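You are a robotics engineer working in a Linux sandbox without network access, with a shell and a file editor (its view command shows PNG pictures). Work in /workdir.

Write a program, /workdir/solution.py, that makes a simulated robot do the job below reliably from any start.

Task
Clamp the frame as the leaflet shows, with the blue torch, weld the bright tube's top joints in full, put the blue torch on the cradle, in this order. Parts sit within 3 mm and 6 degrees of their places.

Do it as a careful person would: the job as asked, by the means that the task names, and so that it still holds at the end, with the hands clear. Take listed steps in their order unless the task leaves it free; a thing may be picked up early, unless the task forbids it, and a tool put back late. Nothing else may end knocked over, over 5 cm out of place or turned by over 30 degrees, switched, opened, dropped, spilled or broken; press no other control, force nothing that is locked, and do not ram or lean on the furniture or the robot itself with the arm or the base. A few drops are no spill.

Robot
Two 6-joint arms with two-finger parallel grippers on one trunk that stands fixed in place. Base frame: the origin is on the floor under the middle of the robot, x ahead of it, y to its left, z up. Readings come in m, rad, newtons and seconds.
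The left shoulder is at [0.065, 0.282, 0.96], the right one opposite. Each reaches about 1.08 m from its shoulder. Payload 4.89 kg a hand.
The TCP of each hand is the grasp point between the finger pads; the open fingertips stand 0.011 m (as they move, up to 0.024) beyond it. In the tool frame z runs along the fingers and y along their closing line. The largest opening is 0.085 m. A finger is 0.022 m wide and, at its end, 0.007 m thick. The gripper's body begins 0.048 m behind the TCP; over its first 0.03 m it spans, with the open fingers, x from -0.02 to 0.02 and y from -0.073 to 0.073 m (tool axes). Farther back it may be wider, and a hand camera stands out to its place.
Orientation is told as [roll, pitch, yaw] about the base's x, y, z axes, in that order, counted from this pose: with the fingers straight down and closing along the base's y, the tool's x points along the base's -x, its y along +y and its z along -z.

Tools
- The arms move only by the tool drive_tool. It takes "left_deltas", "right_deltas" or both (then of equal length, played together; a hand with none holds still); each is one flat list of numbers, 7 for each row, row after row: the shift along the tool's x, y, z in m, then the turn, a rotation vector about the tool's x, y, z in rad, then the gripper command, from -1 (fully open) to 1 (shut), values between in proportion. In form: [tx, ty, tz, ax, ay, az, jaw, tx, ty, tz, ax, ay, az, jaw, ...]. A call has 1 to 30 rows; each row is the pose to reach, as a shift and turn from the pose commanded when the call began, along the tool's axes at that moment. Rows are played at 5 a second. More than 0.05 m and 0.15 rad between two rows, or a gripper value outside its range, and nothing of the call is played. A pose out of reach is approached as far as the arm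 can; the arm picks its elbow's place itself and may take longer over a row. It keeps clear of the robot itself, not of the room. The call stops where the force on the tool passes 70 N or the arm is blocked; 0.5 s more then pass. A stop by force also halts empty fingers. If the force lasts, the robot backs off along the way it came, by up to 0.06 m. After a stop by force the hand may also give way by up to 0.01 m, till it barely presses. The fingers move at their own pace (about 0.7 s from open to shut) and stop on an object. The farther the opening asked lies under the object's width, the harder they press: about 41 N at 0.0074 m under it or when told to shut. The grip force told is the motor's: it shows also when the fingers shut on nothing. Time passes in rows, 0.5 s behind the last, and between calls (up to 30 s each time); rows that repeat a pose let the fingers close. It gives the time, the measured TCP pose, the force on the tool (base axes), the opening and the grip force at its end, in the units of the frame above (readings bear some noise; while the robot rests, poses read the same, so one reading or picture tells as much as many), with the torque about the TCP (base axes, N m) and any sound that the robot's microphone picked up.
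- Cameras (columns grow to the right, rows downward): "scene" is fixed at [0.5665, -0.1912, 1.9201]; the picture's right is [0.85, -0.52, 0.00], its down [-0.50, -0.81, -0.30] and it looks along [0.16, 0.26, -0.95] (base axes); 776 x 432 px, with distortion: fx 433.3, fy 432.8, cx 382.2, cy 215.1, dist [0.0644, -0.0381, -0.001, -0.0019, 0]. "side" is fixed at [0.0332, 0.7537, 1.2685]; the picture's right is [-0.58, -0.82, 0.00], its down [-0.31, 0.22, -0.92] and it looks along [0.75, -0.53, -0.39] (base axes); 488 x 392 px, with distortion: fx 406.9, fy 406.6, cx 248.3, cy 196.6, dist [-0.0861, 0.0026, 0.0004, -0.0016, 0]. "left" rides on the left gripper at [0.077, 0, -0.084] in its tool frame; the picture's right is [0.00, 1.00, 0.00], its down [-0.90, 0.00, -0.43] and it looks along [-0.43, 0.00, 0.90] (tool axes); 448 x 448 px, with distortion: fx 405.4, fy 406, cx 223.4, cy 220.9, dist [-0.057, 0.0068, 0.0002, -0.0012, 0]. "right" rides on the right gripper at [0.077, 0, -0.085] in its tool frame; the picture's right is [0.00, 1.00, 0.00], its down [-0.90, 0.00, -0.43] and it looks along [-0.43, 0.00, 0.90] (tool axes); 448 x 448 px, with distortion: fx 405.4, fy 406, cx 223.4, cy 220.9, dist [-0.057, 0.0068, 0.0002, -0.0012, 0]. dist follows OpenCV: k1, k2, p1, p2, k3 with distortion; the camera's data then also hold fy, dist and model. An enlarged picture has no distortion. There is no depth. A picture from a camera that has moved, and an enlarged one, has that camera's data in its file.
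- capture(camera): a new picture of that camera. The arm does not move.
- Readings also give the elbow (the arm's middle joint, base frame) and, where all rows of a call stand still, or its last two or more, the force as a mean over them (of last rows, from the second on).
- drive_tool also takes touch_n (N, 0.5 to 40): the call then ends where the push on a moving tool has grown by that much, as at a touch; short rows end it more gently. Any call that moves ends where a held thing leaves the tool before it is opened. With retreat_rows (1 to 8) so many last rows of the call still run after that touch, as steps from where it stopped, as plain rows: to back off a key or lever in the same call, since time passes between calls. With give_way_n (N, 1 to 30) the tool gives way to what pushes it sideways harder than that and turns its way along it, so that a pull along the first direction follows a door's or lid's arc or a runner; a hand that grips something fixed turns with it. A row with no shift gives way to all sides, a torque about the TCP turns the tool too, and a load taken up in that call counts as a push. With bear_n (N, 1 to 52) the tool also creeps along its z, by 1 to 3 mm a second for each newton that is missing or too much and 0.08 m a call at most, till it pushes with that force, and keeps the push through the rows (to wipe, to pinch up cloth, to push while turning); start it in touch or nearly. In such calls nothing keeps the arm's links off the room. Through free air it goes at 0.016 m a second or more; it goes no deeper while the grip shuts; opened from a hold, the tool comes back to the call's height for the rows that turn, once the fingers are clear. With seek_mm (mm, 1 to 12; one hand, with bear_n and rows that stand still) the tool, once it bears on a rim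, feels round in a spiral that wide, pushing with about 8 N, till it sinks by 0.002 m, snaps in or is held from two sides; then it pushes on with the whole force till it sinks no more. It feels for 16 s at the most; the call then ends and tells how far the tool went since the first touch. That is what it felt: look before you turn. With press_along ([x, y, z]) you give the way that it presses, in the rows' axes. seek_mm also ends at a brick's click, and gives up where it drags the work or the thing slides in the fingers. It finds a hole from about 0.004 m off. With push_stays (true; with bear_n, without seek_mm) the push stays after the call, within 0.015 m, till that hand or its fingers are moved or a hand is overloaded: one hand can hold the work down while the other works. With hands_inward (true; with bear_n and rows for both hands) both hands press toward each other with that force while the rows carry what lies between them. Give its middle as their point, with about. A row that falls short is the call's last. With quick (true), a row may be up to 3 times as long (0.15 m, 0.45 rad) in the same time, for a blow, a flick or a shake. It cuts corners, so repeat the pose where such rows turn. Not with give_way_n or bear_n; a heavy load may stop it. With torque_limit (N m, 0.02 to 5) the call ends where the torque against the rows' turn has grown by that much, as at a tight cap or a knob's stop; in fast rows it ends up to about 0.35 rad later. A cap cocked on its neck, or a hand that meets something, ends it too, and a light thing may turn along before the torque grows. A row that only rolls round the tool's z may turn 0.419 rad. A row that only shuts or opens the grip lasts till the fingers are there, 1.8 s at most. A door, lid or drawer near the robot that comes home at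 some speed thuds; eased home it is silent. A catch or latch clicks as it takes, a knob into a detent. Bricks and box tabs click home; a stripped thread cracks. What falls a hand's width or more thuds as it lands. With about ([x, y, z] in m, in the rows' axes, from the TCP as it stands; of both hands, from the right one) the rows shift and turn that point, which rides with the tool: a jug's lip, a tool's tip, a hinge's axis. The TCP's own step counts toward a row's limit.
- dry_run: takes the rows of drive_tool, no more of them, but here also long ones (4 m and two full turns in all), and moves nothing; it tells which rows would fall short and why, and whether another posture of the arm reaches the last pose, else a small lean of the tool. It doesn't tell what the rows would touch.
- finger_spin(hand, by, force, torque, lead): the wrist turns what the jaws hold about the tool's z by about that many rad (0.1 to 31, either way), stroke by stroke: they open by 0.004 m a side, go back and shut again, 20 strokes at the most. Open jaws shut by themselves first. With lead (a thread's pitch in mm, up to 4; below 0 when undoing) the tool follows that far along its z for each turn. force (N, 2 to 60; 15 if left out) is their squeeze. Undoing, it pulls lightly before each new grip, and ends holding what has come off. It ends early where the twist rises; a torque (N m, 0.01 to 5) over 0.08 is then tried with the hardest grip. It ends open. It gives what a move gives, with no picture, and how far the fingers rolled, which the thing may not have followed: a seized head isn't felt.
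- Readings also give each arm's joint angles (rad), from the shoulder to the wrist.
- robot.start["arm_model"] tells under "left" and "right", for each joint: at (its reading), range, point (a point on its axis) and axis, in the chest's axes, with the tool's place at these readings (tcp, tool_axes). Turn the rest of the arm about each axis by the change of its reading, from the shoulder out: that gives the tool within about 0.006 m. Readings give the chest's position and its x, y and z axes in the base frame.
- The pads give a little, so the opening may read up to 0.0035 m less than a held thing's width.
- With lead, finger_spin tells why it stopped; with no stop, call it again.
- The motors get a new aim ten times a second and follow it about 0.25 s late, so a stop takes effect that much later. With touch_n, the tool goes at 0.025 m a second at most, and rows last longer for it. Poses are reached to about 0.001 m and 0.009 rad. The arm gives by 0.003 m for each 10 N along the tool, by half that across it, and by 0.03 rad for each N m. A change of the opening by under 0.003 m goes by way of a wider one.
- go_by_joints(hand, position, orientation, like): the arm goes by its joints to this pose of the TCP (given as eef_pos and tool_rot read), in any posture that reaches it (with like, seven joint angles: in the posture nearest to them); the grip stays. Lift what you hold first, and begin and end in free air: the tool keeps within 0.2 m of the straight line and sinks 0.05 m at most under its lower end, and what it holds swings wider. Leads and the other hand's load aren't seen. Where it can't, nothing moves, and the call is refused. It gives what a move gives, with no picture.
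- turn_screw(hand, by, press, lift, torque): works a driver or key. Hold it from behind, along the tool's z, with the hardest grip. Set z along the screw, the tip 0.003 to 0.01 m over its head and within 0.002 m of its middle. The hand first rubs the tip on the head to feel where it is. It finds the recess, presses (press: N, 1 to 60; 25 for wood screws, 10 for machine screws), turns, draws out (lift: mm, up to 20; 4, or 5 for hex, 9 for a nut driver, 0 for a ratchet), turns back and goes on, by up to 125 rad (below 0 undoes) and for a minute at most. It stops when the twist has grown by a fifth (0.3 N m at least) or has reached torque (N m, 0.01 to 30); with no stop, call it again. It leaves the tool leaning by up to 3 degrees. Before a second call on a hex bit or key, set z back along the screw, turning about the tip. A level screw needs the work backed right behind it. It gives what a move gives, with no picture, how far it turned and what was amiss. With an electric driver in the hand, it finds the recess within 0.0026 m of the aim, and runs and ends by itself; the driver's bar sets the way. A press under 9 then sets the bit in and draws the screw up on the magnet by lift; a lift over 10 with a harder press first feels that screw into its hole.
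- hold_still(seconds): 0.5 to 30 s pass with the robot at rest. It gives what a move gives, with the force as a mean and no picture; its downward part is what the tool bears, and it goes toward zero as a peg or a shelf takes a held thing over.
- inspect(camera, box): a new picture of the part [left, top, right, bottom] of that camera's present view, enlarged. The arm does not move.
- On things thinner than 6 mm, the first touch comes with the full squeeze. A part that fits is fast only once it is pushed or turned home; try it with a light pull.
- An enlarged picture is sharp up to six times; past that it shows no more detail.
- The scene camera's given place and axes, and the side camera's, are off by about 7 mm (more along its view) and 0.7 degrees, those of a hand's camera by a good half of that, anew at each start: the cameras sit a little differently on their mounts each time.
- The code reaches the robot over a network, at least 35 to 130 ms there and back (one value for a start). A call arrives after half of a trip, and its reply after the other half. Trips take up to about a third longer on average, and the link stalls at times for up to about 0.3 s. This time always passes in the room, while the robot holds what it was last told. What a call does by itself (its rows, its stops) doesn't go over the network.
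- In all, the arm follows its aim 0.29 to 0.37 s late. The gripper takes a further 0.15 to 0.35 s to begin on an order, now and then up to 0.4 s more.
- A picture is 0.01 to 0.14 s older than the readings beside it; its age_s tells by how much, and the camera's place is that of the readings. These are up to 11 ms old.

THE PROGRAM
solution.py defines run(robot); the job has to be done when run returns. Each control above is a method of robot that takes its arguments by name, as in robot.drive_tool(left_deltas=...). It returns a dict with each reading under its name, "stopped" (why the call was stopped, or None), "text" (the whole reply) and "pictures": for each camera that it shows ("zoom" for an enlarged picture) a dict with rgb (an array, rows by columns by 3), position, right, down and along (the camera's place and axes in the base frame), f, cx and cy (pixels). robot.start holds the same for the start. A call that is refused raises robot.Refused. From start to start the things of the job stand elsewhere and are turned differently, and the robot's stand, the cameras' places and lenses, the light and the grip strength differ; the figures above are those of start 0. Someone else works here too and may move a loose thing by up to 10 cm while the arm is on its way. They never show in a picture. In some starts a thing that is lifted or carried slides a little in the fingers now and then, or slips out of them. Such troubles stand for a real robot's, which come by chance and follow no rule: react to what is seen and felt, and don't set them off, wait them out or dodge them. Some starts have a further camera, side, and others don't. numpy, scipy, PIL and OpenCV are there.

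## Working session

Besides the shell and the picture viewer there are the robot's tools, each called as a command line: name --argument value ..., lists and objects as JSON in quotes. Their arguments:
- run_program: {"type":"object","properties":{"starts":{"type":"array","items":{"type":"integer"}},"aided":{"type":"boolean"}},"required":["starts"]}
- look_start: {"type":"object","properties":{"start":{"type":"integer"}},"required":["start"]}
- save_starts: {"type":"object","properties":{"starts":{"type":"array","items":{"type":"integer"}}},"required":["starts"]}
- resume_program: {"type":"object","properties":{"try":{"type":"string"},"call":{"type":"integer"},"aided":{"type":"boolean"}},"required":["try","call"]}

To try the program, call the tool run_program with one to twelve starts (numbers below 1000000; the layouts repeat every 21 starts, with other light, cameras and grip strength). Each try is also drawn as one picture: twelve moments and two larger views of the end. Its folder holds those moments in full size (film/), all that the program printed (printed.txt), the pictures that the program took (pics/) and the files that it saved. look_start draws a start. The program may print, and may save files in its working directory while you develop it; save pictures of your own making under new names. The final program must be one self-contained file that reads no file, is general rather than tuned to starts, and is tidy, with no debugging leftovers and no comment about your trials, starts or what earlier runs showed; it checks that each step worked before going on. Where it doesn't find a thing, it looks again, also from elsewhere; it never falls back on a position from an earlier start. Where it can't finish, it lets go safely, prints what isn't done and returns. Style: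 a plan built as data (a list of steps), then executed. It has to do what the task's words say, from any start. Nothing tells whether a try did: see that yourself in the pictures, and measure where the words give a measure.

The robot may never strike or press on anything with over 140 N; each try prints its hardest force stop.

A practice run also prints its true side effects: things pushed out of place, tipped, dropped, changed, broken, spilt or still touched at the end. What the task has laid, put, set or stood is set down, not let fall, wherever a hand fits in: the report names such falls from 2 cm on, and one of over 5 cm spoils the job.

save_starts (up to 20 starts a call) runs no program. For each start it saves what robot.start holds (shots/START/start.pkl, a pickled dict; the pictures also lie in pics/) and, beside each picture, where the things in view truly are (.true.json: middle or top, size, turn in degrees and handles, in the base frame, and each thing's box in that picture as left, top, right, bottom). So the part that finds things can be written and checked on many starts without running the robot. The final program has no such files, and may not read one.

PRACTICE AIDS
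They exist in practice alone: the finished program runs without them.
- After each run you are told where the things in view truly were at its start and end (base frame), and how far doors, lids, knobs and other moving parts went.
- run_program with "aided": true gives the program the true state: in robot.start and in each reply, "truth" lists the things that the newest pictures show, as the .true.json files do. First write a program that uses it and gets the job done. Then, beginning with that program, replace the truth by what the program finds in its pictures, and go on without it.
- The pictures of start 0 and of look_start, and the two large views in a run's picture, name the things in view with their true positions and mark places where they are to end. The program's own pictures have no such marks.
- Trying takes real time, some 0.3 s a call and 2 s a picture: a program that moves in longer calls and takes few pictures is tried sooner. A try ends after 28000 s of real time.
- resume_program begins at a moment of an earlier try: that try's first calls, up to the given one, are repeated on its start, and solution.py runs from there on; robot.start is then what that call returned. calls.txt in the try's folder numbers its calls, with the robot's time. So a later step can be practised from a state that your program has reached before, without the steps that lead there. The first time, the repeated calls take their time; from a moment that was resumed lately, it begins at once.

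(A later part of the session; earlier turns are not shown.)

```bash
cd /workdir && ls && wc -l src/* && cat build.sh && cat dev/ed.py
```

```text
build.sh
dev
m1.png
m2.png
pics
runs
shots
solution.py
src
src_ctx4
start0
tools_montage.py
   236 src/p1_geom.py
   160 src/p2_things.py
   453 src/p3_plan.py
   437 src/p4_vision.py
   107 src/p5_robot.py
    75 src/p6_move.py
   207 src/p7_survey.py
   196 src/p8_fit.py
    47 src/p8a_clamp.py
   188 src/p8b_weld.py
    46 src/p99_plan.py
  2152 total
#!/bin/bash
# usage: build.sh            -> final program (trace lines stripped)
#        build.sh files...   -> dev program
cd /workdir
if [ $# -eq 0 ]; then cat src/p[0-9]*_*.py | grep -vE '^ *trace\(' > solution.py; else cat src/p[0-9]*_*.py "$@" > solution.py; fi
python3 -c "import solution"
def sub(f,a,b,n=1):
    f='/workdir/src/'+f.removesuffix('.py')+'.py' if '/' not in f else f
    s=open(f).read(); assert s.count(a)==n,(f,a,s.count(a)); open(f,'w').write(s.replace(a,b))
def cut(f,a,b,new=''):
    "replace from the start of a up to (not including) b; b=None: to the end"
    f='/workdir/src/'+f.removesuffix('.py')+'.py' if '/' not in f else f
    s=open(f).read(); assert s.count(a)==1,(f,a,s.count(a)); i=s.index(a); j=len(s) if b is None else s.index(b,i+1); open(f,'w').write(s[:i]+new+s[j:])
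```

```bash
cd /workdir && cat src/p1_geom.py src/p2_things.py
```

```text
"""Clamp an H frame in its fixture, weld the tube's top joints and put the torch back.

Lengths are in mm and angles in degrees. A pose is a 4 x 4 matrix in the robot's base frame unless
said otherwise. The bench frame has its origin in the middle of the fixture plate's top, x toward the
leaflet and y along the plate. A box is a pose whose columns are scaled to its half sizes.
"""
import itertools
from dataclasses import dataclass

import cv2
import numpy as np
from numpy.linalg import inv, norm
from scipy import ndimage
from scipy.optimize import least_squares
from scipy.spatial import ConvexHull
from scipy.spatial.transform import Rotation


class Setback(Exception):
    """An attempt at a step did not work."""


# ---------------------------------------------------------------------------------------- geometry

UP = np.array([0.0, 0.0, 1.0])
CORNERS = np.array(list(itertools.product((-1.0, 1.0), repeat=3)))
NEXT, LAST = [1, 2, 0], [2, 0, 1]


def cross(a, b):
    return a[..., NEXT] * b[..., LAST] - a[..., LAST] * b[..., NEXT]


def shift(x=0.0, y=0.0, z=0.0):
    pose = np.eye(4)
    pose[:3, 3] = x, y, z
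    return pose


def turn(axis, degrees):
    pose = np.eye(4)
    pose[:3, :3] = Rotation.from_euler(axis, degrees, degrees=True).as_matrix()
    return pose


def twist(six):
    """The poses of shifts and rotation vectors."""
    six = np.asarray(six, float)
    pose = np.zeros(six.shape[:-1] + (4, 4))
    pose[..., :3, :3] = Rotation.from_rotvec(six[..., 3:], degrees=True).as_matrix()
    pose[..., :3, 3], pose[..., 3, 3] = six[..., :3], 1
    return pose


def untwist(pose):
    return np.r_[pose[:3, 3], Rotation.from_matrix(pose[:3, :3]).as_rotvec(degrees=True)]


def apart(a, b):
    """Distance and angle between two poses."""
    six = untwist(inv(a) @ b)
    return norm(six[:3]), norm(six[3:])


def unit(vectors):
    return vectors / np.maximum(norm(vectors, axis=-1, keepdims=True), 1e-9)


def frame(origin, z, x):
    """Poses with the given z axis and their x axis as near to x as can be."""
    origin, z, x = np.broadcast_arrays(origin, unit(np.asarray(z, float)), np.asarray(x, float))
    y = unit(cross(z, x))
    pose = np.zeros(origin.shape[:-1] + (4, 4))
    pose[..., :3, :] = np.stack([cross(y, z), y, z, origin], axis=-1)
    pose[..., 3, 3] = 1
    return pose


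def apply(pose, points):
    return np.asarray(points, float) @ pose[:3, :3].T + pose[:3, 3]


def straight(start, goal, step, angle=7.0):
    """Evenly spaced poses after start, up to goal."""
    six = untwist(inv(start) @ goal)
    count = int(np.ceil(max(norm(six[:3]) / step, norm(six[3:]) / angle, 1)))
    return [start @ twist(six * k / count) for k in range(1, count + 1)]


def box(x0, x1, y0, y1, z0, z1):
    centre = shift((x0 + x1) / 2, (y0 + y1) / 2, (z0 + z1) / 2)
    return centre @ np.diag([abs(x1 - x0) / 2, abs(y1 - y0) / 2, abs(z1 - z0) / 2, 1])


def rod(start, end, radius, extra=0.0):
    """Square boxes from start to end, reaching past both by extra."""
    start, end = np.asarray(start, float), np.asarray(end, float)
    boxes = frame((start + end) / 2, end - start, np.array([0.001, 0.002, 1.0]))
    boxes[..., :3, :2] *= radius
    boxes[..., :3, 2] *= norm(end - start, axis=-1, keepdims=True) / 2 + extra
    return boxes


def grown(boxes, margin):
    boxes = boxes.copy()
    boxes[..., :3, :3] *= 1 + margin / norm(boxes[..., :3, :3], axis=-2, keepdims=True)
    return boxes


def separation(a, b):
    """The widest gap between pairs of boxes along any separating axis; below zero where they overlap."""
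    half_a, half_b = norm(a[:, :3, :3], axis=1), norm(b[:, :3, :3], axis=1)
    axes_a = (a[:, :3, :3] / half_a[:, None]).transpose(0, 2, 1)
    turned = axes_a @ (b[:, :3, :3] / half_b[:, None])
    between, size = axes_a @ (b[:, :3, 3:] - a[:, :3, 3:]), np.abs(turned)
    half_a, half_b = half_a[:, :, None], half_b[:, None]
    faces_a = np.abs(between) - half_a - (size * half_b).sum(2, keepdims=True)
    faces_b = np.abs((turned * between).sum(1, keepdims=True)) - half_b - (size * half_a).sum(1, keepdims=True)
    edges = (np.abs(between[:, LAST] * turned[:, NEXT] - between[:, NEXT] * turned[:, LAST])
             - half_a[:, NEXT] * size[:, LAST] - half_a[:, LAST] * size[:, NEXT]
             - half_b[..., NEXT] * size[..., LAST] - half_b[..., LAST] * size[..., NEXT])
    edges = np.where(size < 0.9999, edges / np.sqrt(np.maximum(1 - size ** 2, 1e-6)), -np.inf)
    return np.maximum(np.maximum(faces_a, faces_b), edges).max((1, 2))


def clearance(moving, fixed, enough=16.0):
    """For each set of moving boxes, its least separation from the fixed ones, up to enough."""
    centres, spans = moving[..., :3, 3], np.abs(moving[..., :3, :3]).sum(-1) + enough
    places, sizes = fixed[:, :3, 3], np.abs(fixed[:, :3, :3]).sum(-1)
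    low, high = (centres - spans).min(1, keepdims=True), (centres + spans).max(1, keepdims=True)
    sets, others = np.nonzero(((low < places + sizes) & (high > places - sizes)).all(-1))
    pairs, members = np.nonzero((np.abs(centres[sets] - places[others, None]) < spans[sets] + sizes[others, None]).all(-1))
    least = np.full(len(moving), float(enough))
    np.minimum.at(least, sets[pairs], separation(moving[sets[pairs], members], fixed[others[pairs]]))
    return least


def inside(points, boxes):
    """For each box, which of the points lie in it."""
    local = inv(boxes)
    return np.abs(points @ local[:, :3, :3].transpose(0, 2, 1) + local[:, None, :3, 3]).max(-1) < 1


def hidden(eye, points, boxes):
    """Which points have one of the boxes between them and the eye."""
    local = inv(boxes)
    origin = (local[:, :3, :3] @ eye + local[:, :3, 3])[:, None]
    rays = (points - eye) @ local[:, :3, :3].transpose(0, 2, 1) + 1e-12
    low, high = (-1 - origin) / rays, (1 - origin) / rays
    enter, leave = np.minimum(low, high).max(-1), np.maximum(low, high).min(-1)
    return ((enter < leave) & (enter < 1) & (leave > 0)).any(0)


class Shape:
    """A body made of convex pieces, with points along its edges for fitting it to pictures.

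    Pieces for which no hue is given only hide the others. Edges that bend by less than crease show in outline alone.
    """

    def __init__(self, pieces, hues, crease, spacing=1.5):
        self.pieces, self.crease = [np.asarray(piece, float) for piece in pieces], np.cos(np.radians(crease))
        self.corners = np.concatenate(self.pieces)
        self.middle = (self.corners.min(0) + self.corners.max(0)) / 2
        self.radius = norm(self.corners - self.middle, axis=1).max()
        hulls = [ConvexHull(piece) for piece in self.pieces]
        self.planes = [np.unique(hull.equations.round(6), axis=0) for hull in hulls]
        samples = []
        for hull, hue in zip(hulls, hues):
            for start, end, one, other in self._edges(hull):
                runs = int(np.ceil(norm(end - start) / (spacing * RUN)))
                for run in ((np.arange(runs * RUN) + 0.5) / (runs * RUN)).reshape(runs, RUN):
                    points, along = start + run[:, None] * (end - start), unit(end - start)
                    if not self._seamless(points.mean(0), along, one):
                        samples.append((points, along, one, other, norm(end - start) / runs, hue))
        self.runs, self.along, self.one, self.other, self.lengths, self.hues = map(np.array, zip(*samples))
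        self.alike = (np.array(hues)[:, None] == self.hues).all(-1)

    @staticmethod
    def _edges(hull):
        for face, neighbours in enumerate(hull.neighbors):
            for neighbour in neighbours[neighbours > face]:
                one, other = hull.equations[[face, neighbour], :3]
                if one @ other < 0.999:
                    ends = np.intersect1d(hull.simplices[face], hull.simplices[neighbour])
                    yield *hull.points[ends], one, other

    def _seamless(self, point, along, normal):
        """Whether an edge is buried in the body or lies flush in a face."""
        angles = np.radians(np.arange(5, 360, 10))[:, None]
        ring = point + 0.2 * (np.cos(angles) * normal + np.sin(angles) * cross(along, normal))
        inside = np.any([(ring @ p[:, :3].T + p[:, 3] < 0).all(1) for p in self.planes], axis=0).sum()
        return inside == len(ring) or abs(inside - len(ring) / 2) <= 1

    def _met(self, eye, points, until):
        """For each piece, whether the rays from the eye to the points meet it before that share of the way."""
        met = []
        for planes in self.planes:
            slope = (points - eye) @ planes[:, :3].T + 1e-12
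            reach = -(planes[:, :3] @ eye + planes[:, 3]) / slope
            enter = np.where(slope < 0, reach, -np.inf).max(1)
            met.append(enter < np.minimum(np.where(slope > 0, reach, np.inf).min(1), until))
        return np.array(met)

    def visible(self, eye):
        """The runs of edge points seen from the eye, their outward ways and which are on the outline of their hue."""
        middles = self.runs.mean(1)
        sight = unit(eye - middles)
        one, other = (self.one * sight).sum(1) > 0, (self.other * sight).sum(1) > 0
        keep = np.nonzero((one != other) | (one & other & ((self.one * self.other).sum(1) < self.crease)))[0]
        keep = keep[~self._met(eye, middles[keep] + 0.6 * sight[keep], 1).any(0)]
        outward = unit(cross(self.along[keep], sight[keep]))
        outward *= np.sign((outward * (self.one + self.other)[keep]).sum(1, keepdims=True) + 1e-9)
        behind = self._met(eye, middles[keep] + 0.4 * outward, np.inf)[:len(self.alike)]
        return keep, outward, ~(behind & self.alike[:, keep]).any(0)


RUN = 5  # edge points that are matched together


def prism(axis, start, end, section):
    """Corners of a section drawn along an axis; the section gives the other two axes in order."""
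    return np.array([np.insert(np.array(corner, float), axis, at) for at in (start, end) for corner in section])


def rounded(width, height, radius, facets=3):
    """Corners of a centred rectangle with round corners."""
    return [(sx * (width / 2 - radius + radius * np.cos(a)), sy * (height / 2 - radius + radius * np.sin(a)))
            for sx in (-1, 1) for sy in (-1, 1) for a in np.linspace(0, np.pi / 2, facets + 1)]


def cone(start, end, first, last, sides=12):
    """Corners of a round piece that tapers from one radius to another."""
    axes = frame(np.zeros(3), np.subtract(end, start), np.array([0.3, 1.0, 0.2]))
    angles = np.linspace(0, 2 * np.pi, sides, endpoint=False)[:, None]
    ring = np.cos(angles) * axes[:3, 0] + np.sin(angles) * axes[:3, 1]
    return np.concatenate([start + first * ring, end + last * ring])


# ------------------------------------------------------------------------------------------ things

HANDS = ("left", "right")
SIDE = {"left": 1, "right": -1}
OTHER = {"left": "right", "right": "left"}
FULL_OPENING = 85.0

# A hue is told by how far one colour channel stands above another.
GREY, YELLOW, RED, BLUE, COPPER = np.array([(0, 0, 0), (0, 1, -1), (1, -1, 0), (-1, 0, 1), (1, 0, -1)], np.float32)


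def fingertip(opening):
    """How far the fingertips stand beyond the TCP."""
    return np.sqrt(57 ** 2 - (opening / 2 - 6) ** 2) - 31.5


def hand_boxes(narrow, wide=None):
    """The room that a hand takes while its fingers go between two openings; the fingers come first."""
    wide = narrow if wide is None else wide
    tip, back, inner, outer = fingertip(narrow), fingertip(wide), narrow / 2, wide / 2
    fingers = [box(-half, half, side * inner, side * (outer + thick), back - top, tip - bottom)
               for half, thick, top, bottom in ((11, 7, 38, 0), (11, 13, 40, 5.5), (15, 34, 60, 36))
               for side in (-1, 1)]
    body = [box(-20, 20, -43, 43, -100, -40), box(-17, 17, -outer - 36, outer + 36, -62, back - 56),
            box(-20, 20, -73, 73, -98, -56), box(-42, 42, -28, 28, -200, -97), box(-28, 28, -42, 42, -200, -97),
            box(-60, -30, -20, 20, -126, -79), box(59, 101, -19, 19, -119, -77), box(30, 80, -19, 19, -130, -97),
            box(-48, 48, -48, 48, -295, -190)]
    return np.array(fingers + body)


HAND_BOXES = len(hand_boxes(0))


class Kind:
    """A sort of loose part: its looks, its room, the ways to hold it and the ways it lies."""

    def __init__(self, name, shape, boxes, grasps, rests, symmetries, entry, axis=0):
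        self.name, self.shape, self.boxes = name, shape, np.array(boxes)
        self.rests, self.symmetries = rests, symmetries
        self.entry = entry      # a height over its place at which it is still clear of the fixture
        self.pivot = shift(z=axis)      # on the line along x about which the pads can rock it
        self.outer = box(*np.c_[shape.corners.min(0), shape.corners.max(0)].ravel())
        self.ranges = 170 + 1.2 * shape.radius + np.array([0, 50, 120])     # good distances for a camera
        grasps = [(pose, width, cost) for pose, width, cost in grasps
                  if clearance((pose @ hand_boxes(width + 4))[None], self.boxes)[0] > 1.2]
        self.grasps, self.widths, self.costs = map(np.array, zip(*grasps))


def pinches(width, centre, closing, depths, cost):
    """Grasps from all round the closing axis, with the fingertips some way past a centre."""
    return [(shift(*centre) @ closing @ turn("y", lean) @ turn("z", flip) @ shift(z=depth - fingertip(width)),
             width, cost + 0.12 * (depths[0] - depth))
            for lean in range(0, 360, 10) for flip in (0, 180) for depth in depths]


def make_nest():
    """The nest's origin is between its pins under its floor, with x toward its closed end."""
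    wall = [(13.1, 6), (18.1, 6), (18.1, 20), (15.8, 20), (13.1, 16)]
    pieces = [prism(2, 0, 6, list(itertools.product((-19.8, 25.7), (-18.1, 18.1)))),
              prism(0, -19.8, 25.7, wall), prism(0, -19.8, 25.7, [(-y, z) for y, z in wall]),
              prism(1, -13.1, 13.1, [(y + 7.6, z) for y, z in wall])]
    boxes = [box(-19.8, 25.7, -18.1, 18.1, 0, 6), box(20.7, 25.7, -18.1, 18.1, 0, 20), box(-17.4, 17.4, -4.9, 4.9, -11, 0)]
    boxes += [box(-19.8, 25.7, side * 13.1, side * 18.1, 0, 20) for side in (-1, 1)]
    across, lengthwise = np.eye(4), turn("z", 90)
    grasps = pinches(45.5, (3, 0, 7), lengthwise, (9, 5.5), 3.0)
    for x, cost in ((3, 0), (-7, 0.7), (13, 0.7), (-14, 2.5), (20, 2.5)):
        grasps += pinches(36.2, (x, 0, 10), across, (7, 4, 1, -2), cost)
    for side in (-1, 1):
        grasps += pinches(5.0, (0, side * 15.6, 15), across, (6.5, 4.5, 2.5), 3.0)
        grasps += pinches(20.0, (3, side * 11, 10), turn("x", 90), (4, 1), 1.5)
    rests = [shift(z=11), shift(z=25.7) @ turn("y", 90)] + [shift(z=18.1) @ turn("x", a) for a in (90, -90)]
    return Kind("nest", Shape(pieces, [YELLOW] * 4, 25), boxes, grasps, rests, [np.eye(4)], 16, 10)


def make_bar(name, length, entry):
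    """A square tube with its origin in its middle and x along it."""
    offsets = [x for x in (0, 12, 22, 32, 48, 64, 80) if x < length / 2 - 12]
    grasps = [grasp for x in offsets + [-x for x in offsets[1:]]
              for grasp in pinches(25.0, (x, 0, 0), np.eye(4), (7, 4, 1, -2), (x / 30) ** 2) if grasp[0][2, 2] < 0]
    symmetries = [turn("z", yaw) @ turn("x", roll) for yaw in (0, 180) for roll in (0, 90, 180, 270)]
    return Kind(name, Shape([prism(0, -length / 2, length / 2, rounded(24.7, 24.7, 3.3))], [GREY], 53, 2.0),
                [box(-length / 2, length / 2, -12.5, 12.5, -12.5, 12.5)], grasps,
                [shift(z=12.5)], symmetries, entry)


NEST, BEAM, TUBE = make_nest(), make_bar("beam", 190, 18), make_bar("tube", 123, 27)
NEST_PINS = [cone((x, 0, 0), (x, 0, -11), 4.9, 4.9) for x in (-12.5, 12.5)]

# The fixture and its surroundings, in the bench frame.
TABLE_Z, TABLE_FRONT = -32.0, -225.0
HOLES = np.array([(x, y, 0) for x in (-87.5, -62.5, 62.5, 87.5) for y in (-75, -25, 25, 75)], float)
TUBE_X, TOP_FACE_Z = 25.0, 31.0
TABLE = box(TABLE_FRONT, 600, -750, 750, -80, TABLE_Z)
PLATE = box(-112, 112, -170, 170, TABLE_Z, 0)
RACK = box(-191, -147, -175, 175, TABLE_Z, -20)
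EARTH_LEAD = [(142, -115, 2), (190, -115, -22), (245, -190, -26), (265, -260, -26), (330, -295, 0)]
FITTINGS = np.array(
    [box(x - 7, x + 7, y - 7, y + 7, 0, 6) for x in (-91, 91) for y in (-147, 147)]
    + [box(TUBE_X - 18, TUBE_X + 18, y - 6, y + 6, 0, 20) for y in (-40, 40)]
    + [box(92, 144, -127, -103, -2, 10)] + [rod(a, b, 8) for a, b in zip(EARTH_LEAD, EARTH_LEAD[1:])])
BACKDROP = np.array([box(280, 500, -240, 60, TABLE_Z, 200), box(290, 600, -490, -240, TABLE_Z, 260)])
LEAFLET_WIDTH = 420.0
LEAFLET = np.array([turn("y", 27) @ box(-6, 200, -LEAFLET_WIDTH / 2 - 30, LEAFLET_WIDTH / 2 + 30, -5, 340)])
TORCH_LEAD = np.array([box(55, 130, -700, -500, TABLE_Z, 75), box(130, 360, -720, -370, TABLE_Z, 40)])

# A toggle clamp. A lever's frame has its origin in the pivot and z along the handle.
CLAMP_X, LEVER_OPEN, LEVER_SHUT = -28.0, 62.0, 2.0      # the lever's lean from upright
LEVER_HANDLE, LEVER_OPENING = np.array([0, 0, 94.0]), 40.0
LEVER_GRASPS = np.array([shift(z=102) @ turn("z", closing) @ turn("y", 180 + tilt)
                         for closing in range(0, 360, 90) for tilt in range(-60, 61, 15)])


def lever_pose(side, lean):
    return shift(CLAMP_X, side * 149, 27) @ turn("z", 90 - 90 * side) @ turn("x", -lean)


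def clamp_boxes(side, lean):
    """Boxes of a clamp in the bench frame; the lever's handle comes last."""
    mount = shift(CLAMP_X) @ turn("z", 90 - 90 * side)
    lowered = 80 * (LEVER_OPEN - lean) / (LEVER_OPEN - LEVER_SHUT)
    arm = mount @ shift(0, 127, 53) @ turn("x", 10 + lowered)
    return np.array([mount @ box(-22, 22, 113, 164, 0, 10), mount @ box(-14, 14, 117, 161, 0, 35),
                     mount @ box(-12, 12, 117, 137, 35, 63), arm @ box(-9, 9, -8, 8, 0, 70),
                     arm @ box(-8, 8, -24, 26, 44, 60), lever_pose(side, lean) @ box(-13, 13, -20, 9, 0, 62),
                     lever_pose(side, lean) @ box(-7, 7, -10, 10, 62, 119)])


# The torch. Its frame lies on the handle's axis, with x toward the nozzle and z toward the trigger.
NOZZLE = shift(148.5, 0, -62.2) @ turn("y", -35)        # at the nozzle's tip, with z up its axis
TRIGGER = np.array([30.0, 0, 26])       # the middle of its top
CRADLE = np.array([box(-106, 65, -30, 30, -91, -85)]       # in the frame of the torch that lies on it
                  + [box(x - 6, x + 6, -half, half, low, high) for x in (39, -80)
                     for half, low, high in ((24, -85, -18), (31, -18, 11))])


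def make_torch():
    handle = np.concatenate([prism(0, x, x, rounded(size, size, size / 3.1, 4))
                             for x, size in ((-93.9, 24), (-88, 32.3), (45, 32.3), (54.4, 22))])
    trigger = np.concatenate([prism(2, z, z, np.add(rounded(29.1 - less, 15.6 - less, 3), (TRIGGER[0], 0)))
                              for z, less in ((19.5, 0), (25.3, 0), (26.3, 2))])
    nozzle = apply(NOZZLE, np.concatenate([cone((0, 0, 0), (0, 0, 16), 5.3, 8, 16), cone((0, 0, 16), (0, 0, 43), 8, 8, 16)]))
    bend = [(54, 0, 0), (92, 0, 0), (111, 0, -10), apply(NOZZLE, (0, 0, 42))]
    plain = [cone(a, b, 6, 6) for a, b in zip(bend, bend[1:])] + [cone((-137, 0, 0), (-94, 0, 0), 7, 11)]
    boxes = [box(-95, 55, -16.5, 16.5, -16.5, 16.5), box(15, 45, -8, 8, 16.5, 26), box(-137, -95, -11, 11, -11, 11),
             box(55, 103, -6, 6, -6, 6), NOZZLE @ box(-8, 8, -8, 8, 0, 72)]
    grasps = [grasp for x in (-10, -20, -30, -40) for grasp in pinches(34.0, (x, 0, 0), np.eye(4), (13,), -x / 20)]
    return Kind("torch", Shape([handle, trigger, nozzle, *plain], [BLUE, RED, COPPER], 120), boxes, grasps, [], [np.eye(4)], 32)


TORCH = make_torch()
HANDLE_MIDDLE, CRADLE_HEIGHT = np.array([-20.0, 0, 0]), TABLE_Z + 91
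NOZZLE_CORNERS = apply(NOZZLE @ box(-8, 8, -8, 8, 0, 42), CORNERS)
JOINT_Y, JOINT_HALF = 62.0, 12.5


def joint_frame(side):
    """The middle of one of the tube's top joints in the bench frame, with x along it."""
    return shift(TUBE_X, side * JOINT_Y, TOP_FACE_Z)
```

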